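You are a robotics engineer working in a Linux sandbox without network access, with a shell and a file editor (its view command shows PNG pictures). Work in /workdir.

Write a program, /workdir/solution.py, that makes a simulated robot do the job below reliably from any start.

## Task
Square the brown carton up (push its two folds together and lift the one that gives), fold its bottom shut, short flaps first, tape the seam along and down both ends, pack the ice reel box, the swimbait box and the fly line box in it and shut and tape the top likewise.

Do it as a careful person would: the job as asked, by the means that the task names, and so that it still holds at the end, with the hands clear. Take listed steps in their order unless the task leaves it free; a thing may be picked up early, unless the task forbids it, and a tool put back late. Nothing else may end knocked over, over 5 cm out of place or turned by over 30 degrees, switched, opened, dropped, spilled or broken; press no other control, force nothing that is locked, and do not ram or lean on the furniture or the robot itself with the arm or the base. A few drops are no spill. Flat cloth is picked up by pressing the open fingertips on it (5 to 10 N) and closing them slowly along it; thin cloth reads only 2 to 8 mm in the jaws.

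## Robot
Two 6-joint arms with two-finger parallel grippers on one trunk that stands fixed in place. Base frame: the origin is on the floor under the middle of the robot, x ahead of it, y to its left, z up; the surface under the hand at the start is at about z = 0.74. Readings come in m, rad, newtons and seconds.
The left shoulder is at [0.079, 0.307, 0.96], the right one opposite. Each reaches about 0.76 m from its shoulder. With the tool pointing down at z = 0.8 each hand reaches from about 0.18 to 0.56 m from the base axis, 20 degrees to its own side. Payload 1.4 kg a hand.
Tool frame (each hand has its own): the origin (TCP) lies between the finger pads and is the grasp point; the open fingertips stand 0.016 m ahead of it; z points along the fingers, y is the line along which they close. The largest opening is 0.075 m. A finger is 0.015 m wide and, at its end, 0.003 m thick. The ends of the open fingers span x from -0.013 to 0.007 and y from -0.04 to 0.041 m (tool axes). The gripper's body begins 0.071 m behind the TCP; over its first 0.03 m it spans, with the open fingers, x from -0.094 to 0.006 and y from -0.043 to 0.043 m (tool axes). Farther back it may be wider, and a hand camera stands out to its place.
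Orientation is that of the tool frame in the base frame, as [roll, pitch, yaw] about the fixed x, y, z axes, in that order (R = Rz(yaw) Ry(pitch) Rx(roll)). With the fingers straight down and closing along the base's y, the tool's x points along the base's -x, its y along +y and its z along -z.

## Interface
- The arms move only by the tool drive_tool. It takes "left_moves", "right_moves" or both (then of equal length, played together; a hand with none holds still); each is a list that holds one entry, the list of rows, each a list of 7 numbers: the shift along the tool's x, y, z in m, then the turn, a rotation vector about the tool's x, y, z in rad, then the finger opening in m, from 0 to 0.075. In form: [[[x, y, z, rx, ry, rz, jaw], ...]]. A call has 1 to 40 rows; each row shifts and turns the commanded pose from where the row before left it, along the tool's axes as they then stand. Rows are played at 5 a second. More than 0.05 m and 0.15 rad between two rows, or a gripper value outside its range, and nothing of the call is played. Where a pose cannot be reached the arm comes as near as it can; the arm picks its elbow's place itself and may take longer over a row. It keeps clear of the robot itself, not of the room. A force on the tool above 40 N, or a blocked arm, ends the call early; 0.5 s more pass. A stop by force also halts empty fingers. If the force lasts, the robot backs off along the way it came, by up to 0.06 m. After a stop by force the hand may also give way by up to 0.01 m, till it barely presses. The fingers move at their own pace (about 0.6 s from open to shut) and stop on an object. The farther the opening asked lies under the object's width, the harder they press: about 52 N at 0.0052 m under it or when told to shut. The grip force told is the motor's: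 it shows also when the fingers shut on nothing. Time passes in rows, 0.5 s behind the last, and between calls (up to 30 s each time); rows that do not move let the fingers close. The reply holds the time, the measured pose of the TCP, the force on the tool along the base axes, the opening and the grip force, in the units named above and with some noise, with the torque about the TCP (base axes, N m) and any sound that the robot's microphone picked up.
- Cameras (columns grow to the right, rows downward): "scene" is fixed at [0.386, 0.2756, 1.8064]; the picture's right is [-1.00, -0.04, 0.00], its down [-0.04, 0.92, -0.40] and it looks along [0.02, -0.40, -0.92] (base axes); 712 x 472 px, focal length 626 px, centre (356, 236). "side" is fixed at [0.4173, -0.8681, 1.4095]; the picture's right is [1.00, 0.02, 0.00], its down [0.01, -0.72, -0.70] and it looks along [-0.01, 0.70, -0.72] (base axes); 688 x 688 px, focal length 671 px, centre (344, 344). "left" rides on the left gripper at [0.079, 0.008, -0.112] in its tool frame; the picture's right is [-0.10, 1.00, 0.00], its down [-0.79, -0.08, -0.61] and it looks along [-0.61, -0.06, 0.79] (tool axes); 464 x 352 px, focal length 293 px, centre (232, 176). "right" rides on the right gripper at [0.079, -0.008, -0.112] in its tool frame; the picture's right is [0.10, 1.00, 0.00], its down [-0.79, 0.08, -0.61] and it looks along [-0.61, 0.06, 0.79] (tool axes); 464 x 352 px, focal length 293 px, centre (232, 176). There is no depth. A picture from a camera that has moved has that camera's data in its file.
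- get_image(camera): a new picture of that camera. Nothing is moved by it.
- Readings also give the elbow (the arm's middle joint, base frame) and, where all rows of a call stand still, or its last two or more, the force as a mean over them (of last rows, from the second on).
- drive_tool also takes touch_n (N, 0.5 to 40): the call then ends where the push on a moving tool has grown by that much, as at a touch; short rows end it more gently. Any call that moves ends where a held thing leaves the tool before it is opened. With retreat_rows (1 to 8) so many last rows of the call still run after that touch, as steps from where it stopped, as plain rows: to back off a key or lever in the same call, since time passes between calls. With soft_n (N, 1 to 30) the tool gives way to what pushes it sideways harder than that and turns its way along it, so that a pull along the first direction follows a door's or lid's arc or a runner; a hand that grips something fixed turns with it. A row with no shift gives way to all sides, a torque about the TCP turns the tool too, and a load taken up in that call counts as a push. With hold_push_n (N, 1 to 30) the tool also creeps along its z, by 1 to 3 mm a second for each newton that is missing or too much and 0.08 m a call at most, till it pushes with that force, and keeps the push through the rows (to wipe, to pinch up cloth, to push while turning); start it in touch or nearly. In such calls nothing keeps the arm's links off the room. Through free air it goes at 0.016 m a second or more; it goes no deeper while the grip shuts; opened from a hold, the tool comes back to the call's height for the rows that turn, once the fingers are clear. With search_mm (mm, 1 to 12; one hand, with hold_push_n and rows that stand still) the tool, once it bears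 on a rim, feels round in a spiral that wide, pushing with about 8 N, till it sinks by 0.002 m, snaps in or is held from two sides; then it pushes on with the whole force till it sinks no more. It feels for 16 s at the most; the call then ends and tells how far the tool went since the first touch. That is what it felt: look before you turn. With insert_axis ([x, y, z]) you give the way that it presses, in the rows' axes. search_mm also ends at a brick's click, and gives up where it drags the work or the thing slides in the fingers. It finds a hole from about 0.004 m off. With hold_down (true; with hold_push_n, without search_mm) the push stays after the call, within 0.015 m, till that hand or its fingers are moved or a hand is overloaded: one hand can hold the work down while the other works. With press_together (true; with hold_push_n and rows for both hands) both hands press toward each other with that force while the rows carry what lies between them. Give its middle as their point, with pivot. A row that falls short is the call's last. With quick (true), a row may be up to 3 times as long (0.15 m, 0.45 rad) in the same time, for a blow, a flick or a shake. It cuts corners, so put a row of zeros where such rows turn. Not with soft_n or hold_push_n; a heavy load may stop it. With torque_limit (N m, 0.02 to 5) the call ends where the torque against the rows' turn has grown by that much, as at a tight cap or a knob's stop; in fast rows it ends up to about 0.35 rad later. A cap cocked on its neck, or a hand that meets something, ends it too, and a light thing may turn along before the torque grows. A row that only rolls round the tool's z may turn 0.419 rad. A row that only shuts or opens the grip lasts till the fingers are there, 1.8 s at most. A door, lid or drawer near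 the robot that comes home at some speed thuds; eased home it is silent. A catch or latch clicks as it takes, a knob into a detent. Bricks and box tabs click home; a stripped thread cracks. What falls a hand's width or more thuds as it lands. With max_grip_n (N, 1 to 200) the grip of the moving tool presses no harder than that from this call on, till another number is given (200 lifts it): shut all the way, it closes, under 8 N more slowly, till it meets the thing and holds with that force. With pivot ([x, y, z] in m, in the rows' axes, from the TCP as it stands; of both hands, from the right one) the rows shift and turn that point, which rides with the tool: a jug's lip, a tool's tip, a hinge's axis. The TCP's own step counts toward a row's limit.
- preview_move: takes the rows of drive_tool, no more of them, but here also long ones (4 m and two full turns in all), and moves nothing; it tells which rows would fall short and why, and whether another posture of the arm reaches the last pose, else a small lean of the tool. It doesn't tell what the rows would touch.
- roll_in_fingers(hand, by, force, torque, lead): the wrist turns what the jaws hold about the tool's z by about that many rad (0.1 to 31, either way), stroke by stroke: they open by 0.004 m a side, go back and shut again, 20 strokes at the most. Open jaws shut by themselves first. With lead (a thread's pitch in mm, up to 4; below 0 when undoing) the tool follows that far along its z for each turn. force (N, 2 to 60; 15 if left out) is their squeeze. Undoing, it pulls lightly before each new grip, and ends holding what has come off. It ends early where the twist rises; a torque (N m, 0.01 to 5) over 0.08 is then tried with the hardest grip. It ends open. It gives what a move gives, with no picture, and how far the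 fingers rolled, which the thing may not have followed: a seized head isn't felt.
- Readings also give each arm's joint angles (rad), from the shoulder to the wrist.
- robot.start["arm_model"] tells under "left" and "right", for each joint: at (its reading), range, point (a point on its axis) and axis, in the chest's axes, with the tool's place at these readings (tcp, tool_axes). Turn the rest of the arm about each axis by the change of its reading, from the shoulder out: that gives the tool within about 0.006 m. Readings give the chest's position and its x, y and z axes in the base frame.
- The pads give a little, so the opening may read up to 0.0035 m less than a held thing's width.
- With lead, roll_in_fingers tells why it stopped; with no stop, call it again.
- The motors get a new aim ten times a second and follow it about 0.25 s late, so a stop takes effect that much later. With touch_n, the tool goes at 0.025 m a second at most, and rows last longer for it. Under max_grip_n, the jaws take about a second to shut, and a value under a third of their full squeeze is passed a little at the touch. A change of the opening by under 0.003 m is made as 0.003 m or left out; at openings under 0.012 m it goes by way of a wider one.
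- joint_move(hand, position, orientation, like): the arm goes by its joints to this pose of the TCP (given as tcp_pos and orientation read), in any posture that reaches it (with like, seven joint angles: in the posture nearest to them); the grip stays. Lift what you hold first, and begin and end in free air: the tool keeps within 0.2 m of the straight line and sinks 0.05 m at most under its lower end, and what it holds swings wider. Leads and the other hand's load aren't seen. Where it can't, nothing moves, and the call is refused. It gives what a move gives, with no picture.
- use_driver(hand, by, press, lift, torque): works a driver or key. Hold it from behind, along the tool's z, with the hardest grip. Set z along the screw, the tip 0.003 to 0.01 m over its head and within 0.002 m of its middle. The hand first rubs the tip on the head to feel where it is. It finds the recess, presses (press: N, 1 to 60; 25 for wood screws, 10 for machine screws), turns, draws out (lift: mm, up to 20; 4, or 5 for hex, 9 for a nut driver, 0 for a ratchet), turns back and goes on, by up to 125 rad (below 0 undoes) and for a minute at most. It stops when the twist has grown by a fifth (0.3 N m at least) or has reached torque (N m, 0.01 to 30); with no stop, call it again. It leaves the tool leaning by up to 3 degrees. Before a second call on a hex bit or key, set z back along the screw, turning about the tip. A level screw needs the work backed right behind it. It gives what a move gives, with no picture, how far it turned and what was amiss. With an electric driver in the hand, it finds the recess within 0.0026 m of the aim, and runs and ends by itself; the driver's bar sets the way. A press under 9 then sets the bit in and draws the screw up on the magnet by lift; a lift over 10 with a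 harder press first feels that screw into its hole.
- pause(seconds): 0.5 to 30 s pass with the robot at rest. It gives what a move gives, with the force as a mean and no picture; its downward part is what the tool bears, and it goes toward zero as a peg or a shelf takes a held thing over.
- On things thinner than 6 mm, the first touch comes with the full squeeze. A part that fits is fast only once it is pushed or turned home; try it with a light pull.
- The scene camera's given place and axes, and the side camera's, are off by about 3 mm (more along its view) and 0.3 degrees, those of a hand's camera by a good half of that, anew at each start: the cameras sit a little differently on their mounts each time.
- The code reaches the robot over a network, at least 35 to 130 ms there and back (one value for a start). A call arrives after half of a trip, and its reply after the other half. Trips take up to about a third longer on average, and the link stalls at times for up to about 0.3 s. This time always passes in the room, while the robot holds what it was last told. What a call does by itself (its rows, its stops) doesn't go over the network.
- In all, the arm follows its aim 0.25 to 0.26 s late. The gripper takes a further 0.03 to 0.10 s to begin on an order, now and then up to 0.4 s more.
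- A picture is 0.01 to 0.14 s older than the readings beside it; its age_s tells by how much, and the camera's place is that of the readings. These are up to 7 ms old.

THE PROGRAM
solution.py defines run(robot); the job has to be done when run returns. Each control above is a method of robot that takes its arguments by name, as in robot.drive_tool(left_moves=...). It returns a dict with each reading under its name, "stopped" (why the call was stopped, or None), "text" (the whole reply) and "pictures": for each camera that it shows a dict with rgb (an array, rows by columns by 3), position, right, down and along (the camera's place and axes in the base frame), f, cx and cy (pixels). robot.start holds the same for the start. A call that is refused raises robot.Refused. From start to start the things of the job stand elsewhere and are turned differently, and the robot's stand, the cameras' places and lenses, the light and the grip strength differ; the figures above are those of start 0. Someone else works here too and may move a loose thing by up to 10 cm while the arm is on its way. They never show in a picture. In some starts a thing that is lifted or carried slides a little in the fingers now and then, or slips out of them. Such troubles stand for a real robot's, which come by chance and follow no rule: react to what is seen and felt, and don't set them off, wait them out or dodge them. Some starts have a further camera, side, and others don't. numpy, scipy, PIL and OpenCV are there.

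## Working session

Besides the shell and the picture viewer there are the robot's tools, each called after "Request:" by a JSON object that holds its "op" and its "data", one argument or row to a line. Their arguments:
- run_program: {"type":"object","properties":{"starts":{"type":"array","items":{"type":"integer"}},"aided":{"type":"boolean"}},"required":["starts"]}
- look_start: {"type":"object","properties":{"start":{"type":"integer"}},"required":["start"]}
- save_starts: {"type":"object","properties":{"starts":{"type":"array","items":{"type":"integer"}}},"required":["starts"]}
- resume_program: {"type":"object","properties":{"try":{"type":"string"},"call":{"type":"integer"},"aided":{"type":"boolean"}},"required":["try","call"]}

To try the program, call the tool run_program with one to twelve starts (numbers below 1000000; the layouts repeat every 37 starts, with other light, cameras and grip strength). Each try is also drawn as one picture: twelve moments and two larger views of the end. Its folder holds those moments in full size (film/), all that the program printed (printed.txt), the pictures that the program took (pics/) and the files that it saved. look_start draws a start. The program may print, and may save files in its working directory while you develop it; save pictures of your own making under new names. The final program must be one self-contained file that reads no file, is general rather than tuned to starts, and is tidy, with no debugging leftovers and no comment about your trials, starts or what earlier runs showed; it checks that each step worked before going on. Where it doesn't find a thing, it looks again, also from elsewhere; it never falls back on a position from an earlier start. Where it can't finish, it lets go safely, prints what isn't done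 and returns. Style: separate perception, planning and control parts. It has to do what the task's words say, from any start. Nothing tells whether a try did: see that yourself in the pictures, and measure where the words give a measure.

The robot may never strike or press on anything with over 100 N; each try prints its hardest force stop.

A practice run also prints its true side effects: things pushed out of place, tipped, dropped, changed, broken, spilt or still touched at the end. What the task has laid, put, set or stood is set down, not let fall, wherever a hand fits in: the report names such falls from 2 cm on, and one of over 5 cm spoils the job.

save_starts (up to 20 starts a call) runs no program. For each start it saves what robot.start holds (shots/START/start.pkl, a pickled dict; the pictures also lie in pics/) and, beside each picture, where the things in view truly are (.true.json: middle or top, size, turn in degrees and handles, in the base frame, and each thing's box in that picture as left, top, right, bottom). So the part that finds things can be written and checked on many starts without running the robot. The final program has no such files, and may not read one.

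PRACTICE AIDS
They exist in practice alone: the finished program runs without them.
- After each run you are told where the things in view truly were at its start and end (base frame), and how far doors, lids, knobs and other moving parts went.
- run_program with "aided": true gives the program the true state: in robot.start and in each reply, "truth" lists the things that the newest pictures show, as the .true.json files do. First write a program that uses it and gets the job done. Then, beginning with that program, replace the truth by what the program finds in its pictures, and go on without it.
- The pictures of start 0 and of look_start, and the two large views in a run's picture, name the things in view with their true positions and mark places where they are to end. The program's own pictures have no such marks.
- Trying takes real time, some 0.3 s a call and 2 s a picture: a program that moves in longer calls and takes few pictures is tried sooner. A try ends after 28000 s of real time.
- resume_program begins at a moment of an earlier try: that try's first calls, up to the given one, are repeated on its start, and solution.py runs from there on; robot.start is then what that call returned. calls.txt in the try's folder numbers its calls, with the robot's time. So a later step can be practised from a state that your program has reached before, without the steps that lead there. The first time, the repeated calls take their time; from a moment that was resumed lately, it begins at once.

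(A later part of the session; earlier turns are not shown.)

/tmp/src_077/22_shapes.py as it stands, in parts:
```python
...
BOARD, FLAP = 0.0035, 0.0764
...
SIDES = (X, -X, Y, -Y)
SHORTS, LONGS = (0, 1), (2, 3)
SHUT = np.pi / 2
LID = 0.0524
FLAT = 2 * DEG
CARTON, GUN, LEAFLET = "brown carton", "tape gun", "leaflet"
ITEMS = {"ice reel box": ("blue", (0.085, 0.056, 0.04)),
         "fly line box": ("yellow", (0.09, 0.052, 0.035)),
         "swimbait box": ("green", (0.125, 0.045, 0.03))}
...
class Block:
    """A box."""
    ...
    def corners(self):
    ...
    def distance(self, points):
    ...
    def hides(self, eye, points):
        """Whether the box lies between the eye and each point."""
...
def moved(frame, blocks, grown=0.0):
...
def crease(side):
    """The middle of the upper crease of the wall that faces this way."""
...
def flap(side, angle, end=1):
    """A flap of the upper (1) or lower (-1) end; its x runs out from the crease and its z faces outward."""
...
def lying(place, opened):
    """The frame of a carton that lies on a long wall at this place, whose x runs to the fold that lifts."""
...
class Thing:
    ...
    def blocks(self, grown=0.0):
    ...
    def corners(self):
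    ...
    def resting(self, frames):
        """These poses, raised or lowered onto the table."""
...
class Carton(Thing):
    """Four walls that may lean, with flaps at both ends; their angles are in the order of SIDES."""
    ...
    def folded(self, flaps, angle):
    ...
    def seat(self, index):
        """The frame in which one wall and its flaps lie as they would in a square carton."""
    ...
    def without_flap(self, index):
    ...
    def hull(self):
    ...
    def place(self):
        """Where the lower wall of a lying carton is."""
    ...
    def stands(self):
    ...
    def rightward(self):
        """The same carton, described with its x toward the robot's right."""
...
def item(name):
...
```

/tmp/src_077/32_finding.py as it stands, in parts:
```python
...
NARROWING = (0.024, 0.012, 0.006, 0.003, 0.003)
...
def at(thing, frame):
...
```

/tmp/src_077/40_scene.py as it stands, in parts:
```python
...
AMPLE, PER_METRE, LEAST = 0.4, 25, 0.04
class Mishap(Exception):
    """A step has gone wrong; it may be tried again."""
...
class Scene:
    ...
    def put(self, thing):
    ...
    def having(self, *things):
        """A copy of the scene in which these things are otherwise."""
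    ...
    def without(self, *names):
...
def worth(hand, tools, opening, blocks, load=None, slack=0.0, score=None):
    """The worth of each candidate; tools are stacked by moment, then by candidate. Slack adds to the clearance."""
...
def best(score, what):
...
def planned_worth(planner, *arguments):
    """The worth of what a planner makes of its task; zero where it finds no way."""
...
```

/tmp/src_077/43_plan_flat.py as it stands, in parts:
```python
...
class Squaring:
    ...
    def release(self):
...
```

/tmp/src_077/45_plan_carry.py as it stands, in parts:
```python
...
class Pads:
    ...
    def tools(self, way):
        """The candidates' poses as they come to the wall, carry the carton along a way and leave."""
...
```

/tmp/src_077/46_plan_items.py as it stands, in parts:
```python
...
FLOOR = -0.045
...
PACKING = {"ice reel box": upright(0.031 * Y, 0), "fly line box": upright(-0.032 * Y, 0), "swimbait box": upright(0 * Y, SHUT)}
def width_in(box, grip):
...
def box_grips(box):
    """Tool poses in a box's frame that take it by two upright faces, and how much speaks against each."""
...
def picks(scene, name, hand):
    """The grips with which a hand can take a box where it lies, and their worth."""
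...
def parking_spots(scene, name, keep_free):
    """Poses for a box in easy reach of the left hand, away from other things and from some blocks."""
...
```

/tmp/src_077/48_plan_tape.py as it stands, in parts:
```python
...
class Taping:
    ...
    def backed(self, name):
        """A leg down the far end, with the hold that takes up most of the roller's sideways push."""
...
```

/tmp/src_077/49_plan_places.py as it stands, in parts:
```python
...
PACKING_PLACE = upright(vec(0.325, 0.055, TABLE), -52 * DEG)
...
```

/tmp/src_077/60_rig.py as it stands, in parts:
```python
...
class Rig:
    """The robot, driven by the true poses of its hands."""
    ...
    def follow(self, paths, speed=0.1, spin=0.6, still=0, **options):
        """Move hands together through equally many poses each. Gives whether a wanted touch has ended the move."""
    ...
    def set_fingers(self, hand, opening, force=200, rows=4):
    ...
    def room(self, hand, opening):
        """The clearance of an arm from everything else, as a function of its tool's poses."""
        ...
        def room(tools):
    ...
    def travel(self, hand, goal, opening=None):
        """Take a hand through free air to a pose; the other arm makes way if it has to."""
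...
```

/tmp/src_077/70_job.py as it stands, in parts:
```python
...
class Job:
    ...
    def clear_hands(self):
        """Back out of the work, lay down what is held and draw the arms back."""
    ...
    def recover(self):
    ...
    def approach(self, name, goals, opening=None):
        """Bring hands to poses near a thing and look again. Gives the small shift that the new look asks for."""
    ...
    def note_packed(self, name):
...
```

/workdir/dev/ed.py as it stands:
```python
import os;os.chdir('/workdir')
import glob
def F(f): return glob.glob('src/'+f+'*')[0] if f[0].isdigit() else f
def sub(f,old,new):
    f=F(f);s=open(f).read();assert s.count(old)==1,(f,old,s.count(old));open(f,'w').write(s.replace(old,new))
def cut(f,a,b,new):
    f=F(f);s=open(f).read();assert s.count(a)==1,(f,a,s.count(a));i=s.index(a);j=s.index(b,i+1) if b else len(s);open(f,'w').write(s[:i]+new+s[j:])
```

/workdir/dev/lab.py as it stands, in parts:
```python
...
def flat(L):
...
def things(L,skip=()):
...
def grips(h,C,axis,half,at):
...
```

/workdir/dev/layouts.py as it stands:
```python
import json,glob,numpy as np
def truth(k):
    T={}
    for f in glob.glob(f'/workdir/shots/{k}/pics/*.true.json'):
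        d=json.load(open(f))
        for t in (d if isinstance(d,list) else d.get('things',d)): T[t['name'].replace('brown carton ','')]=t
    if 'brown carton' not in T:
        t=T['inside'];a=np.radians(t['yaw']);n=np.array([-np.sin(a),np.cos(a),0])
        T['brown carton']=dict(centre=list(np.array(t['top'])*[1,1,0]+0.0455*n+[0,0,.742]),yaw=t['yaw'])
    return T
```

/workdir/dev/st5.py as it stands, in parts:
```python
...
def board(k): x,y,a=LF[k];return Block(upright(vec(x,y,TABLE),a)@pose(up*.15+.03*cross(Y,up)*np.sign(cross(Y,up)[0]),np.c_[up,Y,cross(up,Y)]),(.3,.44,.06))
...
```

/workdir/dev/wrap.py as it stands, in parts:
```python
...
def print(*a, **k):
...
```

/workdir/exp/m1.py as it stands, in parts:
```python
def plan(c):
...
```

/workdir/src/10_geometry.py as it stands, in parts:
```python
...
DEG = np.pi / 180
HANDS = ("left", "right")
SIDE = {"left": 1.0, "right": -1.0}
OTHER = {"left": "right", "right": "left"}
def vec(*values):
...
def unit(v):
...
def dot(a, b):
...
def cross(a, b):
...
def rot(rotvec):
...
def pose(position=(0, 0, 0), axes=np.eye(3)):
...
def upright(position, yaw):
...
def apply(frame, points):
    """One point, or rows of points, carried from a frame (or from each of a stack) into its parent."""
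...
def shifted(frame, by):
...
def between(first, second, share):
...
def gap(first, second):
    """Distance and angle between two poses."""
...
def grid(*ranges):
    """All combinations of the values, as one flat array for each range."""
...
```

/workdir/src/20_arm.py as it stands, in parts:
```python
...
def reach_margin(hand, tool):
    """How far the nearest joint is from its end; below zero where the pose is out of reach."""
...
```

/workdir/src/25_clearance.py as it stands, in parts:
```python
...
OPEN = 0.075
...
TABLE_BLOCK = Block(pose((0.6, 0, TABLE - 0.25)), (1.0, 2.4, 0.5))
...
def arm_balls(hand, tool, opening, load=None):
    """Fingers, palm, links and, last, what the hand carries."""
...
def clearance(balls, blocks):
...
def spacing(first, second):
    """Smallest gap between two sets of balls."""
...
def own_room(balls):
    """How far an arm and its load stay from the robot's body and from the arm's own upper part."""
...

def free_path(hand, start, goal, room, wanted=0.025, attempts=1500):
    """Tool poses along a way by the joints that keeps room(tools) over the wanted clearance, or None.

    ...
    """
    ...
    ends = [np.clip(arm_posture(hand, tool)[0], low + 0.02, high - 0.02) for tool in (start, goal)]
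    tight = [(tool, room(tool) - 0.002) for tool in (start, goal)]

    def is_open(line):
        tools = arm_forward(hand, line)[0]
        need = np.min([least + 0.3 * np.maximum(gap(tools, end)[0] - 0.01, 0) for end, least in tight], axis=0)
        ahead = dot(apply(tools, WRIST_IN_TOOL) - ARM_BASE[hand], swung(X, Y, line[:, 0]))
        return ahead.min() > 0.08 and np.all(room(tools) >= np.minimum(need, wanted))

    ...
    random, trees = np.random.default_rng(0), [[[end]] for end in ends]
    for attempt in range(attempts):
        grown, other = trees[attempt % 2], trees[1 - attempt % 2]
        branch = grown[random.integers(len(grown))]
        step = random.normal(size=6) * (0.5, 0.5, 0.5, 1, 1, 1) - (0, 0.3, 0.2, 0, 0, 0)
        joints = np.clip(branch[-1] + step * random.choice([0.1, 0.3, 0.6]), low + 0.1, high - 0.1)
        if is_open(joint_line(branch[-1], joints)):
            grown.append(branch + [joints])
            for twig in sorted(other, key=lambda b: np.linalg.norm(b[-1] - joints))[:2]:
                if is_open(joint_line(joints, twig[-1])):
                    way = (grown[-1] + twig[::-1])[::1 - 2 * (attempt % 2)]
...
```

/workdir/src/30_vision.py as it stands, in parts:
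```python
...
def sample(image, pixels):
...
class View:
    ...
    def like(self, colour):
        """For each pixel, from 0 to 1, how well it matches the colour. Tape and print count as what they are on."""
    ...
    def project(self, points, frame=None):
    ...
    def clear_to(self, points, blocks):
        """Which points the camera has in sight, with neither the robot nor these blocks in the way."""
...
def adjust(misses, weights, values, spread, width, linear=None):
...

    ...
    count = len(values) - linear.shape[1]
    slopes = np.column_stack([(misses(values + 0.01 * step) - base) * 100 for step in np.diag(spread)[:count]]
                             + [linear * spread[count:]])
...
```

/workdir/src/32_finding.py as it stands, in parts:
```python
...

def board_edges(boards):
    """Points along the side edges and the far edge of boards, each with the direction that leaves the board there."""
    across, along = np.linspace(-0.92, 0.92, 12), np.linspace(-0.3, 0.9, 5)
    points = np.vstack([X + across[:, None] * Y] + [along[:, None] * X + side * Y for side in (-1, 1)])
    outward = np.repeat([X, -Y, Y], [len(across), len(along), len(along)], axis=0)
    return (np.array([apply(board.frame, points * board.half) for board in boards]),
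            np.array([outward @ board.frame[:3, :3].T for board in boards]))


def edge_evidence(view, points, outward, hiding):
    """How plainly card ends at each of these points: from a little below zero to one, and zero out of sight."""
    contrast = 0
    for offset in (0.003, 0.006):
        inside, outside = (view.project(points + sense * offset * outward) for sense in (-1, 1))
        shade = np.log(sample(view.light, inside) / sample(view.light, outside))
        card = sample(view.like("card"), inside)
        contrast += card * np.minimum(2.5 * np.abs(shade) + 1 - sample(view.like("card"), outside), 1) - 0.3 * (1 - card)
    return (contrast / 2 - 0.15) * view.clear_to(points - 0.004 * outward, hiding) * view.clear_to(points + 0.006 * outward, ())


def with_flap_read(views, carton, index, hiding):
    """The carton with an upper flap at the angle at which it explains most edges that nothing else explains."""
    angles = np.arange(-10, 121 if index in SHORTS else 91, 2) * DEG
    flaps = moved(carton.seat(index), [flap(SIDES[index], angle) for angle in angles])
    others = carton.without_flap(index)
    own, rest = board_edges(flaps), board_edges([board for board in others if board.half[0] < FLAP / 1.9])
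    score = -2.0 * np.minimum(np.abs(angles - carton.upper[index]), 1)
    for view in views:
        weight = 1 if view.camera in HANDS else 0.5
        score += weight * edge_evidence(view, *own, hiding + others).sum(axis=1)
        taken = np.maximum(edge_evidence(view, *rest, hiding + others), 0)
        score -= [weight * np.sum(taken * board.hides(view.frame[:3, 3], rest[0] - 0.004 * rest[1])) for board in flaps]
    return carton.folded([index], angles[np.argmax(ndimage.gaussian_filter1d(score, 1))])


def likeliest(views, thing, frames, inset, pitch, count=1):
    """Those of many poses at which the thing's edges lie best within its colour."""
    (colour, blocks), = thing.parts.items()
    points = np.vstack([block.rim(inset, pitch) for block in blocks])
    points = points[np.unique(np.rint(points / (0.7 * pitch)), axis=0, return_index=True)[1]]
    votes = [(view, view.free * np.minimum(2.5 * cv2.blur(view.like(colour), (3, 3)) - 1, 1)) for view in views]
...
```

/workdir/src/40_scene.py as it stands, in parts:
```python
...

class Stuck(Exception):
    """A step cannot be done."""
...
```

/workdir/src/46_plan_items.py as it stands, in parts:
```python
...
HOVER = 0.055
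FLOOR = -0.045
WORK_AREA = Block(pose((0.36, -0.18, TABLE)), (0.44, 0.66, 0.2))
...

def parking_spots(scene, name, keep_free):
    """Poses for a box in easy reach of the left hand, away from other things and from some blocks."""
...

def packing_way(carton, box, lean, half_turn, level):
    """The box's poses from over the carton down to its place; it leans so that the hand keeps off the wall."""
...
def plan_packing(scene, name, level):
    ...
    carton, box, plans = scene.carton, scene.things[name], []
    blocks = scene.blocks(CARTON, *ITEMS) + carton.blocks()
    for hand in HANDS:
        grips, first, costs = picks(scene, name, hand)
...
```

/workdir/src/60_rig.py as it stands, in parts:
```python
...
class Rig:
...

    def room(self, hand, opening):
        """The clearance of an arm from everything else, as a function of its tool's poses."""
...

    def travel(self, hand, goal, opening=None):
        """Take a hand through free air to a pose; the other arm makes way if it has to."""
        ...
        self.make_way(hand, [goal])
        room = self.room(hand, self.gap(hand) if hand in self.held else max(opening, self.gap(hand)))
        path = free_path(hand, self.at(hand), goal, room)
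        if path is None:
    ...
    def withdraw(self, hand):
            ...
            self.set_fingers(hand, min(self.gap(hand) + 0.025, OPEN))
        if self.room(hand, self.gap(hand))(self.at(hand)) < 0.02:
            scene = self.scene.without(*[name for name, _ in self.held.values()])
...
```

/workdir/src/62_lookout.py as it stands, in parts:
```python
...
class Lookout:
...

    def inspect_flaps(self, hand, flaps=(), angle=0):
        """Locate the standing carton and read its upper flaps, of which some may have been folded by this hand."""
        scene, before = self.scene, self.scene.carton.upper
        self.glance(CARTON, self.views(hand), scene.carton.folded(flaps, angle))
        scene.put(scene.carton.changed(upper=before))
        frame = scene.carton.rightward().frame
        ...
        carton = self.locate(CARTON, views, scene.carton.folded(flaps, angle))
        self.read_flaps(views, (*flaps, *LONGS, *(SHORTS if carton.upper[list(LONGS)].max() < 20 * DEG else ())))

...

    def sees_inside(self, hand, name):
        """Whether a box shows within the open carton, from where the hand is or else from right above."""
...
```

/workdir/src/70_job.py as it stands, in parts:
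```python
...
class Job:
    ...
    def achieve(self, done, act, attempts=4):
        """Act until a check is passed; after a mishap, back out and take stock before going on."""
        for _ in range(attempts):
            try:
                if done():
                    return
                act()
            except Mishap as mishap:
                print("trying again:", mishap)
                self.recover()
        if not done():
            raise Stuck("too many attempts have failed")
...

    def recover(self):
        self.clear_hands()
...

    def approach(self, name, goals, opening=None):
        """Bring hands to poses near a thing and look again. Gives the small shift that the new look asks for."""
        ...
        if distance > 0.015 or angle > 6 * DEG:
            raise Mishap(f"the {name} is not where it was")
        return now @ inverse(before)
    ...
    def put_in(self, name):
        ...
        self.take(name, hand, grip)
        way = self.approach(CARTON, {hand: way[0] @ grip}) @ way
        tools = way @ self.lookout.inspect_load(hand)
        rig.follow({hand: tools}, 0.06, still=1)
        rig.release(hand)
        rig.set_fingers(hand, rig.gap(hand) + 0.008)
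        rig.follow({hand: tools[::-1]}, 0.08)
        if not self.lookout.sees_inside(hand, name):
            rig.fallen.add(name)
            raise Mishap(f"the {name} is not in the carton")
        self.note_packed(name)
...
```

View /workdir/v/a.jpg

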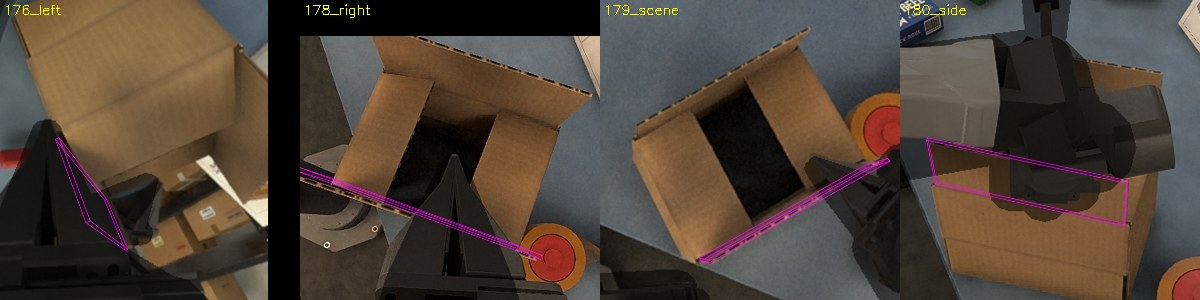

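```bash
cd /workdir && cat > /tmp/e.py <<'E'
exec(open('/workdir/dev/ed.py').read())
cut('32','def board_edges(','def likeliest(','''def board_edges(boards):
    """Points along the side edges and the far edge of boards, the direction that leaves the board there, and its normal."""
    across, along = np.linspace(-0.92, 0.92, 12), np.linspace(-0.3, 0.9, 5)
    points = np.vstack([X + across[:, None] * Y] + [along[:, None] * X + side * Y for side in (-1, 1)])
    outward = np.repeat([X, -Y, Y], [len(across), len(along), len(along)], axis=0)
    return (np.array([apply(board.frame, points * board.half) for board in boards]),
            np.array([outward @ board.frame[:3, :3].T for board in boards]),
            np.array([[board.frame[:3, 2]] for board in boards]))


def edge_evidence(view, points, outward, normals, hiding):
    """How plainly card ends at each of these points: from a little below zero to one; zero out of sight or edge-on."""
    contrast = 0
    for offset in (0.003, 0.006):
        inside, outside = (view.project(points + sense * offset * outward) for sense in (-1, 1))
        shade = np.log(sample(view.light, inside) / sample(view.light, outside))
        card = sample(view.like("card"), inside)
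        contrast += card * np.minimum(2.5 * np.abs(shade) + 1 - sample(view.like("card"), outside), 1) - 0.3 * (1 - card)
    seen = view.clear_to(points - 0.004 * outward, hiding) * view.clear_to(points + 0.006 * outward, ())
    return (contrast / 2 - 0.15) * seen * np.minimum(4 * np.abs(dot(unit(points - view.frame[:3, 3]), normals)), 1)


def with_flap_read(views, carton, index, hiding, trust=2.0):
    """The carton with an upper flap at the angle at which it explains most edges that nothing else explains.

    Trust is the evidence that it takes to move the flap far from its supposed angle.
    """
    angles = np.arange(-10, 121 if index in SHORTS else 91, 2) * DEG
    flaps = moved(carton.seat(index), [flap(SIDES[index], angle) for angle in angles])
    others = carton.without_flap(index)
    own, rest = board_edges(flaps), board_edges([board for board in others if board.half[0] < FLAP / 1.9])
    score = -trust * np.minimum(np.abs(angles - carton.upper[index]), 1)
    for view in views:
        weight = 1 if view.camera in HANDS else 0.5
        score += weight * edge_evidence(view, *own, hiding + others).sum(axis=1)
        taken = np.maximum(edge_evidence(view, *rest, hiding + others), 0)
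        score -= [weight * np.sum(taken * board.hides(view.frame[:3, 3], rest[0] - 0.004 * rest[1])) for board in flaps]
    return carton.folded([index], angles[np.argmax(ndimage.gaussian_filter1d(score, 1))])


''')
cut('62','''        self.read_flaps(views, (*flaps, *LONGS,''','    def sees_inside(','''        open_to_view = SHORTS + LONGS if carton.upper[list(LONGS)].max() < 20 * DEG else LONGS
        self.read_flaps(views, flaps, [index for index in open_to_view if index not in flaps])

    def read_flaps(self, views, flaps, untouched=()):
        """Read the angles of some upper flaps, and check those of untouched ones. Gives the least of the former."""
        carton, hiding = self.scene.carton, self.scene.hiding(CARTON)
        for index in (*flaps, *untouched):
            carton = with_flap_read(views, carton, index, hiding, 7.0 if index in untouched else 2.0)
        self.scene.put(refined(views, carton, hiding, NARROWING[2:]).thing)
        return self.scene.carton.upper[list(flaps)].min(initial=np.pi)

    def relocate_carton(self, views, closely):
        """Find the carton after a move that was cut short; one that lies may have opened or fallen flat."""
        carton = self.scene.carton
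        others = []
        if not carton.stands() and max(*carton.upper, *carton.lower) < 20 * DEG:
            others = [Carton(opened - SHUT, frame=lying(carton.place(), opened)) for opened in (FLAT, 45 * DEG, 85 * DEG)]
        carton = self.locate(CARTON, views, *others)
        if closely and carton.stands():
            self.inspect_flaps("right", SHORTS + LONGS if carton.upper[list(LONGS)].max() < 20 * DEG else LONGS)
        elif closely:
            self.inspect(CARTON)

''')
sub('62','''    def inspect_flaps(self, hand, flaps=(), angle=0):
        """Locate the standing carton and read its upper flaps, of which some may have been folded by this hand."""
        scene, before = self.scene, self.scene.carton.upper
        self.glance(CARTON, self.views(hand), scene.carton.folded(flaps, angle))
''','''    def inspect_flaps(self, hand, flaps, angle=None):
        """Locate the standing carton and read its upper flaps, of which this hand may have folded some to an angle."""
        scene, before = self.scene, self.scene.carton.upper
        angle = before if angle is None else angle
        self.glance(CARTON, self.views(hand), scene.carton.folded(flaps, angle))
''')
# travel: each obstacle has its own allowance
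cut('60','    def room(self, hand, opening):','    def travel(','''    def rooms(self, hand, opening):
        """The clearances of an arm from each thing, the table and the robot, as a function of its tool's poses."""
        load, other = self.load(hand), self.balls(OTHER[hand])
        scene = self.scene.without(*[name for name, _ in self.held.values()])
        groups = [scene.blocks(*set(scene.things) - {name}) for name in scene.things] + [[TABLE_BLOCK]]
        groups += [scene.carton.blocks()] if CARTON in scene.things else []

        def rooms(tools):
            balls = arm_balls(hand, tools, opening, load)
            return np.stack([*(clearance(balls, group) for group in groups), own_room(balls), spacing(balls, other) - 0.03], -1)

        return rooms

''')
sub('60','''        room = self.room(hand, self.gap(hand) if hand in self.held else max(opening, self.gap(hand)))
        path = free_path(hand, self.at(hand), goal, room)''','''        rooms = self.rooms(hand, self.gap(hand) if hand in self.held else max(opening, self.gap(hand)))
        path = free_path(hand, self.at(hand), goal, rooms)''')
sub('60','self.room(hand, self.gap(hand))(self.at(hand)) < 0.02','self.rooms(hand, self.gap(hand))(self.at(hand)).min() < 0.02')
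sub('25','''def free_path(hand, start, goal, room, wanted=0.025, attempts=1500):
    """Tool poses along a way by the joints that keeps room(tools) over the wanted clearance, or None.''','''def free_path(hand, start, goal, rooms, wanted=0.025, attempts=1500):
    """Tool poses along a way by the joints that keeps all of rooms(tools) over the wanted clearance, or None.''')
sub('25','(tool, room(tool) - 0.002)','(tool, rooms(tool) - 0.002)')
sub('25','least + 0.3 * np.maximum(gap(tools, end)[0] - 0.01, 0) for','least + 0.25 * np.maximum(gap(tools, end)[0] - 0.03, -0.008)[:, None] for')
sub('25','np.all(room(tools) >=','np.all(rooms(tools) >=')
sub('25','rooms(tool) - 0.002','rooms(tool)')
# packing
sub('46','''    blocks = scene.blocks(CARTON, *ITEMS) + carton.blocks()
''','''    blocks = scene.blocks(CARTON, *ITEMS) + [backed(board, 0.02) for board in carton.blocks()]
''')
sub('46','''def packing_way(''','''def backed(board, depth):
    """A board made thicker on its outer face, so that it cannot pass between the balls that stand for a hand."""
    return Block(board.frame @ pose(depth / 2 * Z), 2 * board.half + depth * Z)


def packing_way(''')
cut('70','''        rig.follow({hand: tools}, 0.06, still=1)
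''','''        if not self.lookout.sees_inside(hand, name):''','''        try:
            rig.follow({hand: tools[:2]}, 0.06)
            rig.follow({hand: tools[2:]}, 0.04, still=1)
            rig.release(hand)
            rig.set_fingers(hand, rig.gap(hand) + 0.008)
        finally:
            rig.follow({hand: [tool for tool in tools[::-1] if tool[2, 3] > rig.at(hand)[2, 3]] or tools[:1]}, 0.08)
''')
sub('70','''        for _ in range(attempts):
            try:
                if done():
                    return
                act()
            except Mishap as mishap:
                print("trying again:", mishap)
                self.recover()
''','''        for attempt in range(attempts):
            try:
                if done():
                    return
                act()
            except Mishap as mishap:
                print("trying again:", mishap)
                self.recover(closely=attempt > 0 or not isinstance(mishap, Moved))
''')
cut('70','    def recover(self):','    def approach(','''    def recover(self, closely):
        self.clear_hands()
        views, fallen = self.lookout.views(), self.rig.fallen
        with contextlib.suppress(Mishap):
            self.lookout.relocate_carton(views, closely)
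            for name in [GUN, *ITEMS]:
                if name in fallen and name in ITEMS and self.lookout.sees_inside("left", name):
                    self.note_packed(name)
                elif name in fallen:
                    self.lookout.find_anew(name, views)
                elif name in self.scene.things:
                    self.lookout.locate(name, views)
                fallen.discard(name)

''')
sub('70','raise Mishap(f"the {name} is not where it was")','raise Moved(f"the {name} is not where it was")')
sub('40','''class Stuck(Exception):''','''class Moved(Mishap):
    """A thing has turned out to be elsewhere."""


class Stuck(Exception):''')
E
python3 /tmp/e.py; cat dev/st21.py | head -20; cat dev/dryrun.py | head -60
```

```text
exec(open('/workdir/dev/plan.py').read())
def study(c,name,hand,leans=(5,8,11,14),show=False):
    box=at(item(name),upright(vec(.4,.3,.76),0)); grips,costs=box_grips(box); out=[]
    for lean,half in itertools.product(leans if PACKING[name][1,3] else [0],(0,1)):
        way=packing_way(c,box,lean*DEG,half)
        tools=np.concatenate([way,[between(way[0],way[1],.5)]])[:,None]@grips
        sc=worth(hand,tools,width_in(box,grips[0])+.006,c.blocks(),slack=.004)
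        pick=clearance(arm_balls(hand,box.frame@grips,OPEN),[TABLE_BLOCK])>.002
        sc[~pick]=-1
        k=sc.argmax(); out.append((sc[k],lean,half,grips[k],tools[:,k]))
    b=max(out,key=lambda o:o[0])
    if show:
        balls=arm_balls(hand,b[4],.06); d=np.min([bl.distance(balls[...,:3])-balls[...,3] for bl in c.blocks()],axis=0)
        print(name,hand,'score %.2f lean %d'%b[:2],'tilt',round(np.arccos(-b[3][2,2])/DEG),'camup',b[3][2,0].round(2),'at',b[3][:3,3],'reach',reach_margin(hand,b[4]),'clear',d.min(axis=1),d.argmin(axis=1),'own',own_room(balls))
    return b[0]
if __name__=='__main__':
  for name in PACKING: study(standing(.33,.05,-60,1),name,'left',show=True)
  for psi in (-90,-75,-60,-45,-30,-15,0):
    print(psi)
    for x in (.3,.35,.4,.45):
"""dryrun.py K.. : plan the whole job with perfect perception and a perfect robot"""
import sys,glob,time,pickle,traceback,io,os
sys.path[:0]=['/workdir/dev']
from fake import Fake
from layouts import truth
src=''.join(open(f).read() for f in sorted(glob.glob('/workdir/src/*.py')));open('/tmp/dry_src.py','w').write(src)
exec(compile(src,'/tmp/dry_src.py','exec'))
np.set_printoptions(precision=3,suppress=True,linewidth=200)
LEAF=pickle.load(open('/workdir/dev/leaf.pkl','rb'));LAY=pickle.load(open('/workdir/dev/lay.pkl','rb')) if os.path.exists('/workdir/dev/lay.pkl') else {}
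def xyy(f): return f"({f[0,3]:.3f},{f[1,3]:.3f},{heading(f[:3,0])/DEG:.0f})"
def survey(self):
    s=self.scene;T=truth(K);x,y,a=LEAF[K];s.put(at(leaflet(),upright(vec(x,y,TABLE),a)));c=T['brown carton']
    near,gun=LAY.get(K,(.25,(.44,-.5)))
    s.table=np.array([[-1,0,near],[0,1,-.38],[1,0,-1.],[0,-1,-.8]])
    s.put(Carton(frame=lying(upright(vec(*c['centre'][:2],TABLE),c['yaw']*DEG),FLAT)))
    for n in ITEMS: s.put(at(item(n),upright(vec(*T[n]['centre']),T[n]['yaw']*DEG)))
    s.put(at(tape_gun(),upright(vec(*gun,.769),10*DEG)));self.rig.rest(*HANDS)
Lookout.survey=survey;Lookout.locate=lambda s,name,views,*a:s.scene.things[name];Lookout.glance=lambda *a:True;Lookout.inspect_flaps=lambda s,h,f=(),a=0:s.scene.put(s.scene.carton.folded(f,a));Rig.view=lambda *a:None
Rig.gap=lambda s,h: s.fake_gap[h] if s.openings[h]==0 and h in s.fake_gap else s.openings[h]
Rig.fake_gap={}
exec(open('/workdir/dev/dry_extra.py').read())
for K in map(int,sys.argv[1:]) if len(sys.argv)>1 else range(37):
    robot=Fake(K);job=Job(robot);o=f'{K:2}';t=time.time();notes=[]
    for i,(name,step) in enumerate(job.steps()):
        try: step()
        except Exception as e:
            o+=f' FAIL {name}: {e}'
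            if not isinstance(e,Mishap):traceback.print_exc()
            break
    print(o,*notes,f"| {robot.r['clock']:.0f}s {robot.n} calls, cpu {time.time()-t:.0f}s",flush=True)
```

```bash
cd /workdir && cat dev/dry_extra.py | cut -c1-200; (timeout 560 python3 dev/dryrun.py 0 1 2 3 4 5 > /tmp/a.txt 2>&1 & timeout 560 python3 dev/dryrun.py 6 7 8 9 10 11 > /tmp/b.txt 2>&1; wait); cat /tmp/a.txt /tmp/b.txt | cut -c1-200 | tail -50
```

```text
def wrapped(cls,name,before=None,after=None):
    old=getattr(cls,name) if cls else globals()[name]
    def f(*a,**k):
        if before:before(*a,**k)
        r=old(*a,**k)
        if after:after(r,*a,**k)
        return r
    setattr(cls,name,f) if cls else globals().__setitem__(name,f)
wrapped(Job,'take',lambda s,name,hand,grip:Rig.fake_gap.update({hand:width_in(s.scene.things[name],grip)-.002}))
wrapped(Job,'release',None,lambda r,s,hand,o:Rig.fake_gap.pop(hand,0))
wrapped(Job,'transfer',lambda s,name,goals:notes.append('T'+name[0]))
wrapped(Job,'clasp',lambda s,c,*a:Rig.fake_gap.update({c.hand:.003}),lambda r,s,c,*a:Rig.fake_gap.pop(c.hand,0))
wrapped(None,'plan_fold',None,lambda r,*a:notes.append(f"f{r.strokes[0].hand[0]}{r.strokes[0].worth:.2f}"))
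wrapped(Job,'pull',lambda s,name:notes.append('pull'))
wrapped(Job,'slide',lambda s:notes.append('S'))
wrapped(Job,'square',lambda s:notes.append('sq'+xyy(s.scene.carton.place())))
wrapped(None,'plan_pinch',None,lambda r,*a:sys._getframe(3).f_code.co_name!='stand_up_worth' and notes.append(f'pinch{r[1][0]}{r[0]:.2f}'+xyy(r[4][-1])))
def print(*a,**k):
    if a and a[0]=='trying again:': notes.append(f'[{a[1]}]')
    else: __builtins__.print(*a,**k)
wrapped(Job,'take_gun',lambda s,grip:(Rig.fake_gap.update({'right':.022}),notes.append('G')))
wrapped(Job,'lay_gun',lambda s,goal:notes.append('g'+xyy(goal)))
wrapped(Job,'put_in',lambda s,name:notes.append('P'+name[0]))
wrapped(None,'plan_packing',None,lambda r,*a:notes.append(f'{r[1][0]}{r[0]-1:.2f}'))
wrapped(None,'plan_squeeze',None,lambda r,*a:notes.append(f'roll{r[0][0].worth:.2f}'+xyy(r[1])))
wrapped(None,'plan_straddle',None,lambda r,*a:notes.append(f's{r.hand[0]}'))
wrapped(Taping,'__init__',None,lambda r,s,*a:notes.append(f'tape{s.worth:.2f}'))
Traceback (most recent call last):
  File "/workdir/dev/dryrun.py", line 21, in <module>
    exec(open('/workdir/dev/dry_extra.py').read())
    ~~~~^^^^^^^^^^^^^^^^^^^^^^^^^^^^^^^^^^^^^^^^^^
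  File "<string>", line 10, in <module>
  File "<string>", line 2, in wrapped
AttributeError: type object 'Job' has no attribute 'release'
Traceback (most recent call last):
  File "/workdir/dev/dryrun.py", line 21, in <module>
    exec(open('/workdir/dev/dry_extra.py').read())
    ~~~~^^^^^^^^^^^^^^^^^^^^^^^^^^^^^^^^^^^^^^^^^^
  File "<string>", line 10, in <module>
  File "<string>", line 2, in wrapped
AttributeError: type object 'Job' has no attribute 'release'
```

```bash
cd /workdir && cat > dev/dry_extra.py <<'E'
def wrapped(cls,name,before=None,after=None):
    old=getattr(cls,name) if cls else globals()[name]
    def f(*a,**k):
        if before:before(*a,**k)
        r=old(*a,**k)
        if after:after(r,*a,**k)
        return r
    setattr(cls,name,f) if cls else globals().__setitem__(name,f)
def top(*names): return sys._getframe(3).f_code.co_name in names
def inspect_flaps(s,h,f,a=None):
    if a is not None: s.scene.put(s.scene.carton.folded(f,a))
    frame = s.scene.carton.rightward().frame
    points = apply(frame, np.column_stack(grid((-0.11, 0, 0.11), (-0.07, 0.07), [LID])))
    for eye in (h,OTHER[h]):
        if eye not in s.rig.held: s.look(eye, points, facing=unit(Z - 0.7 * SIDE[eye] * frame[:3, 0]), distance=0.27)
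Lookout.inspect_flaps=inspect_flaps
Lookout.read_flaps=lambda s,v,f,*a:SHUT
Lookout.sees_inside=lambda *a:True
Lookout.inspect_load=lambda s,h,**k:s.rig.held[h][1]
Lookout.inspect_tape=lambda s:True
Lookout.views=lambda s,*a:[]
class Heard(list):
    def clear(s): s[:]=['rip']
wrapped(Rig,'__init__',None,lambda r,s,*a:setattr(s,'heard',Heard()))
wrapped(Job,'take',lambda s,name,hand,grip:Rig.fake_gap.update({hand:width_in(s.scene.things[name],grip)-.002}))
wrapped(Rig,'release',None,lambda r,s,hand:None)
wrapped(Rig,'set_fingers',None,lambda r,s,hand,o,*a,**k:o>0.01 and Rig.fake_gap.pop(hand,0))
wrapped(Job,'transfer',lambda s,name,goals:notes.append('T'+name[0]))
wrapped(Job,'clasp',lambda s,c,*a:Rig.fake_gap.update({c.hand:.003}),lambda r,s,c,*a:Rig.fake_gap.pop(c.hand,0))
wrapped(None,'plan_fold',None,lambda r,*a:notes.append(f"f{100*r.strokes[0].worth:.0f}"))
wrapped(Job,'pull',lambda s,name:notes.append('pull'))
wrapped(Job,'slide',lambda s,g:notes.append('S'))
wrapped(Job,'square',lambda s:notes.append('sq'))
wrapped(Job,'pinch_carry',lambda s,h,*a:notes.append('p'+h[0]))
def print(*a,**k):
    if a and a[0]=='trying again:': notes.append(f'[{a[1]}]'.replace('the arms find no way to','no'))
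    else: __builtins__.print(*a,**k)
wrapped(Job,'take_gun',lambda s,grip:(Rig.fake_gap.update({'right':.022}),notes.append('G')))
wrapped(None,'plan_packing',None,lambda r,*a:top('put_in') and notes.append(f'P{r[1][0]}{100*(r[0]-1):.0f}'))
wrapped(None,'plan_squeeze',None,lambda r,*a:notes.append(f'r{100*r[0]:.0f}'))
wrapped(Job,'tape',lambda s:notes.append('tape'))
E
(timeout 560 python3 dev/dryrun.py 0 1 2 3 > /tmp/a.txt 2>&1 & timeout 560 python3 dev/dryrun.py 4 5 6 7 > /tmp/b.txt 2>&1; wait); cat /tmp/a.txt /tmp/b.txt | cut -c1-250 | tail -30
```

```text
 0 Ts Tf S sq pr f35 f29 f22 f11 tape G G S r24 r23 pl Ti Pl1 Pl-4 Pl9 pl f39 f31 f22 f12 tape G G | 773s 279 calls, cpu 62s
 1 Ts Tf Ti S sq pr f35 f29 f22 f11 tape G G S r24 r23 pl Ti Pl1 Pl0 Pl12 pl f39 f31 f22 f12 tape G G | 779s 286 calls, cpu 61s
 2 Ti Tf Ts S sq pr f35 f29 f22 f12 tape G S r24 r23 pl Pl8 Pl8 Pl16 pl f39 f33 f22 f12 tape G | 752s 263 calls, cpu 56s
 3 S sq pr f35 f29 f22 f11 tape G G S r23 r24 pl Ti Pl12 Tf Pl-4 Pl10 pl f39 f29 f22 f12 tape G G | 771s 270 calls, cpu 59s
 4 Ts Tf Ti S sq pr f35 f30 f22 f12 tape G G S r24 r23 pl Pl1 Pl0 Pl12 pl f39 f31 f22 f12 tape G | 771s 270 calls, cpu 60s
 5 S sq pr f35 f33 f22 f7 tape G G S r24 r23 pl Pl8 Pl-4 Pl16 pl f39 f29 f22 f12 tape G G | 741s 257 calls, cpu 58s
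Traceback (most recent call last):
  File "/workdir/dev/dryrun.py", line 25, in <module>
    try: step()
         ~~~~^^
  File "/tmp/dry_src.py", line 2839, in pack
    self.achieve(lambda: name in self.packed, lambda: self.put_in(name), attempts=6)
    ~~~~~~~~~~~~^^^^^^^^^^^^^^^^^^^^^^^^^^^^^^^^^^^^^^^^^^^^^^^^^^^^^^^^^^^^^^^^^^^^
  File "/tmp/dry_src.py", line 2475, in achieve
    raise Stuck("too many attempts have failed")
Stuck: too many attempts have failed
 6 FAIL packing the ice reel box: too many attempts have failed Ti pull Ti pull S sq pr f35 f29 f22 f11 tape G G S r23 r24 pl Ti pull [no reach the ice reel box] Ti pull [no reach the ice reel box] Ti pull [no reach the ice reel box] Ti pull [no reac
 7 Ti Ts Tf S sq pr f35 f34 f22 f9 tape G S r24 r23 pl Pl8 Pl8 Pl16 pr f41 f38 f22 f12 tape G | 753s 263 calls, cpu 59s
```

```bash
cd /workdir && sed -n '/^def standing/,/^def /p' dev/plan.py | head -8; cat > /tmp/t.py <<'E'
exec(open('/workdir/dev/plan.py').read())
def study(c,name,hand,level):
    box=at(item(name),upright(vec(.4,.3,.76),0)); grips,costs=box_grips(box); out=[]
    B=[backed(b,.02) for b in c.blocks()]
    for lean,half in itertools.product((5,8,11,14,18) if PACKING[name][1,3] else [0],(0,1)):
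        way=packing_way(c,box,lean*DEG,half,level)
        tools=np.concatenate([way,[between(way[0],way[1],.5)]])[:,None]@grips
        sc=worth(hand,tools,width_in(box,grips[0])+.006,B,slack=.004)
        pick=clearance(arm_balls(hand,box.frame@grips,OPEN),[TABLE_BLOCK])>.002
        sc[~pick]=-1
        k=sc.argmax(); out.append((sc[k],lean,half,grips[k],tools[:,k],(sc>.1).sum()))
    for b in sorted(out,key=lambda o:-o[0])[:4]:
        balls=arm_balls(hand,b[4],width_in(box,grips[0])+.006); D=np.array([bl.distance(balls[...,:3])-balls[...,3] for bl in B]);d=D.min(0)
        print(name[:3],'%.2f lean %d half %d'%b[:3],'n',b[5],'tilt',round(np.arccos(-b[3][2,2])/DEG),'camup',b[3][2,0].round(2),'at',b[3][0,3].round(3),'reach',reach_margin(hand,b[4]).round(2),'clear',(1000*d.min(axis=1)).round(),d.argmin(axis=1),D.min(2).argmin(0))
c=Carton(0,lower=[SHUT]*4);c=at(c,c.resting(PACKING_PLACE))
for name,l in zip(PACKING,(0,0,.04)): study(c,name,'left',FLOOR+l)
E
python3 /tmp/t.py | sed -E 's/ +/ /g'
```

```text
def standing(x,y,psi,top=0,upper=(0,0,0,0)):
    c=Carton(0,vec(*upper)*DEG,[SHUT*top]*4);c.frame=c.resting(upright(vec(x,y,0),psi*DEG));return c
def base(leaf=.56,near=.2):
ice 0.22 lean 18 half 0 n 3 tilt 5 camup -0.09 at 0.008 reach [0.27 0.76 0.94 0.53] clear [57. 6. 5. 17.] [ 1 26 46 1] [7 1 4 7]
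ice 0.22 lean 18 half 1 n 3 tilt 5 camup -0.09 at -0.008 reach [0.27 0.76 0.94 0.53] clear [57. 6. 5. 17.] [ 1 26 46 1] [7 1 4 7]
ice 0.22 lean 14 half 0 n 3 tilt 5 camup -0.09 at 0.008 reach [0.26 0.75 0.93 0.52] clear [53. 6. 5. 16.] [ 1 26 46 1] [7 1 4 7]
ice 0.22 lean 14 half 1 n 3 tilt 5 camup -0.09 at -0.008 reach [0.26 0.75 0.93 0.52] clear [53. 6. 5. 16.] [ 1 26 46 1] [7 1 4 7]
fly 0.20 lean 11 half 0 n 1 tilt 5 camup -0.09 at 0.009 reach [0.2 0.69 0.87 0.46] clear [46. 5. 5. 16.] [16 11 11 16] [10 1 1 10]
fly 0.20 lean 11 half 1 n 1 tilt 5 camup -0.09 at -0.009 reach [0.2 0.69 0.87 0.46] clear [46. 5. 5. 16.] [16 11 11 16] [10 1 1 10]
fly 0.18 lean 14 half 0 n 1 tilt 5 camup -0.09 at 0.009 reach [0.18 0.68 0.85 0.44] clear [48. 5. 5. 16.] [16 11 11 16] [10 1 1 10]
fly 0.18 lean 14 half 1 n 1 tilt 5 camup -0.09 at -0.009 reach [0.18 0.68 0.85 0.44] clear [48. 5. 5. 16.] [16 26 26 16] [10 1 1 10]
swi 0.22 lean 0 half 0 n 6 tilt 0 camup -0.0 at 0.04 reach [0.25 0.34 0.34 0.34] clear [38. 15. 5. 28.] [ 1 11 44 4] [ 7 10 7 7]
swi 0.22 lean 0 half 1 n 6 tilt 0 camup 0.0 at -0.04 reach [0.25 0.34 0.34 0.34] clear [38. 15. 5. 28.] [ 1 11 44 19] [ 7 10 7 7]
```

```bash
cd /workdir && cat > /tmp/e.py <<'E'
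exec(open('/workdir/dev/ed.py').read())
cut('46','def packing_way(',None,'''def packing_ways(carton, box, level):
    """Ways for a box from over the carton down to its place, by moment and candidate, and how much speaks against each.

    The hand fills the carton nearly from end to end, so the box may lean, dip and shift a little to suit it.
    """
    spot = PACKING[box.name]
    lean, half_turn, dip, shift = grid(np.sign(spot[1, 3]) * vec(8, 12, 16)[:3 if spot[1, 3] else 1] * DEG, vec(0, np.pi),
                                       np.linspace(-10, 10, 9) * DEG, np.linspace(-0.008, 0.008, 5))
    up = np.rint(box.frame[2, :3])
    length = Y if up[0] else X
    axes = (rot(lean[:, None] * X) @ spot[:3, :3] @ rot(dip[:, None] * Y) @ rot(half_turn[:, None] * Z)
            @ np.array([length, cross(up, length), up]))
    heights = level - (axes[:, 2] @ box.corners().T).min(axis=1)
    goals = pose(apply(spot, shift[:, None] * X) + heights[:, None] * Z, axes)
    over = (crease(Y)[2] + FLAP + 0.015 - level) * Z - 0.5 * spot[1, 3] * Y
    ways = np.array([shifted(goals, rise) for rise in (over, over / 2 + 0.0275 * Z, 0.055 * Z, 0.025 * Z, 0 * Z)])
    return carton.frame @ ways, 0.1 * np.abs(lean) + 0.25 * np.abs(dip) + 2 * np.abs(shift)


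def plan_packing(scene, name, level, held=None):
    """The worth, the hand, its grip on a box, and the box's way down to a level in the carton.

    Held is the hand and the grip, if the box has been taken already.
    """
    carton, box, plans = scene.carton, scene.things[name], []
    blocks = scene.blocks(CARTON, *ITEMS) + [backed(board, 0.02) for board in carton.blocks()]
    ways, against = packing_ways(carton, box, level)
    for hand in held[:1] if held else HANDS:
        grips, first, costs = (held[1][None], vec(AMPLE), vec(0)) if held else picks(scene, name, hand)
        way, grip = np.nonzero(np.abs((ways[-1, :, None] @ grips)[..., 2, 0]) < 0.25)
        if len(way):
            tools = ways[::-1, way] @ grips[grip]
            score = worth(hand, tools, width_in(box, grips[0]) + 0.006, blocks, slack=0.004)
            rating = np.minimum(score, 0.26) + 0.2 * np.minimum(first[grip], 0.2) - 0.2 * costs[grip] - against[way]
            k = np.argmax(rating + (score > (LEAST if held else SNUG)))
            plans.append((score[k] * (held is not None or score[k] > SNUG), hand, grips[grip[k]], ways[:, way[k]]))
    return plans[best(vec(0, *[plan[0] for plan in plans]), "pack the " + name) - 1]


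def packing_stands(scene, name, level):
    """Poses on the table from which a box can be packed, for one that cannot be from where it lies."""
    box = scene.things[name]
    spots = (spot for spot in parking_spots(scene, name, [scene.carton.hull()], 240)[::5]
             if planned_worth(plan_packing, scene.having(at(box, spot)), name, level))
    return list(itertools.islice(spots, 8))


''')
sub('46','FLOOR = -0.045','FLOOR, SNUG = -0.045, 0.16')
sub('46','def parking_spots(scene, name, keep_free):','def parking_spots(scene, name, keep_free, count=72):')
sub('46','[:72]]','[:count]]')
sub('70','''        way = self.approach(CARTON, {hand: way[0] @ grip}) @ way
        tools = way @ self.lookout.inspect_load(hand)
        try:
            rig.follow({hand: tools[:2]}, 0.06)
            rig.follow({hand: tools[2:]}, 0.04, still=1)
''','''        self.approach(CARTON, {hand: way[0] @ grip})
        grip = self.lookout.inspect_load(hand)
        tools = plan_packing(scene, name, level, (hand, grip))[3] @ grip
        rig.travel(hand, tools[0])
        try:
            rig.follow({hand: tools[1:3]}, 0.06)
            if rig.follow({hand: tools[3:]}, 0.03, touch_n=10) and rig.at(hand)[2, 3] > tools[-1, 2, 3] + 0.008:
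                raise Mishap("the hand has caught on the carton")
''')
E
python3 /tmp/e.py; sed -n '/^def rot(/,/^def /p;/^def grid/,/^def /p' src/10_geometry.py; sed -i 's/top(.put_in.) and notes.append(f.P{r\[1\]\[0\]}{100\*(r\[0\]-1):.0f}.)/top("put_in") and notes.append(f"P{r[1][0]}{100*r[0]:.0f}")/' dev/dry_extra.py
(timeout 560 python3 dev/dryrun.py 0 1 3 > /tmp/a.txt 2>&1 & timeout 560 python3 dev/dryrun.py 6 4 5 > /tmp/b.txt 2>&1; wait); cat /tmp/a.txt /tmp/b.txt | cut -c1-250 | tail -30
```

```text
def rot(rotvec):
    rotvec = np.asarray(rotvec, float)
    if rotvec.ndim == 1:
        return cv2.Rodrigues(rotvec)[0]
    return Rotation.from_rotvec(rotvec.reshape(-1, 3)).as_matrix().reshape(rotvec.shape + (3,))


def rotvec_of(matrix):
def grid(*ranges):
    """All combinations of the values, as one flat array for each range."""
    return [values.ravel() for values in np.meshgrid(*ranges, indexing="ij")]


    self.achieve(lambda: name in self.packed, lambda: self.put_in(name), attempts=6)
    ~~~~~~~~~~~~^^^^^^^^^^^^^^^^^^^^^^^^^^^^^^^^^^^^^^^^^^^^^^^^^^^^^^^^^^^^^^^^^^^^
  File "/tmp/dry_src.py", line 2490, in achieve
    raise Stuck("too many attempts have failed")
Stuck: too many attempts have failed
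 1 FAIL packing the fly line box: too many attempts have failed Ts Tf Ti S sq pr f35 f29 f22 f11 tape G G S r24 r23 pl Ti Pl17 Pl17 Tf pull Tf pull Tf pull Tf pull [no reach the fly line box] Tf pull [no reach the fly line box] Tf pull [no reach the 
Traceback (most recent call last):
  File "/workdir/dev/dryrun.py", line 25, in <module>
    try: step()
         ~~~~^^
  File "/tmp/dry_src.py", line 2854, in pack
    self.achieve(lambda: name in self.packed, lambda: self.put_in(name), attempts=6)
    ~~~~~~~~~~~~^^^^^^^^^^^^^^^^^^^^^^^^^^^^^^^^^^^^^^^^^^^^^^^^^^^^^^^^^^^^^^^^^^^^
  File "/tmp/dry_src.py", line 2490, in achieve
    raise Stuck("too many attempts have failed")
Stuck: too many attempts have failed
 3 FAIL packing the fly line box: too many attempts have failed S sq pr f35 f29 f22 f11 tape G G S r23 r24 pl Pl16 Pl16 Tf pull Tf pull Tf pull Tf pull Tf pull Tf pull [no reach the fly line box] | 491s 168 calls, cpu 52s
Traceback (most recent call last):
  File "/workdir/dev/dryrun.py", line 25, in <module>
    try: step()
         ~~~~^^
  File "/tmp/dry_src.py", line 2854, in pack
    self.achieve(lambda: name in self.packed, lambda: self.put_in(name), attempts=6)
    ~~~~~~~~~~~~^^^^^^^^^^^^^^^^^^^^^^^^^^^^^^^^^^^^^^^^^^^^^^^^^^^^^^^^^^^^^^^^^^^^
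  File "/tmp/dry_src.py", line 2490, in achieve
    raise Stuck("too many attempts have failed")
Stuck: too many attempts have failed
 6 FAIL packing the ice reel box: too many attempts have failed Ti pull Ti pull S sq pr f35 f29 f22 f11 tape G G S r23 r24 pl Ti pull [no reach the ice reel box] Ti pull [no reach the ice reel box] Ti pull [no reach the ice reel box] Ti pull [no reac
 4 Ts Tf Ti S sq pr f35 f30 f22 f12 tape G G S r24 r23 pl Pl17 Pl17 Pl16 Pl16 Pl17 Pl17 pl f39 f31 f22 f12 tape G | 775s 273 calls, cpu 59s
 5 S sq pr f35 f33 f22 f7 tape G G S r24 r23 pl Pl19 Pl19 Pl17 Pl17 Pl20 Pl20 pl f39 f29 f22 f12 tape G G | 745s 260 calls, cpu 58s
```

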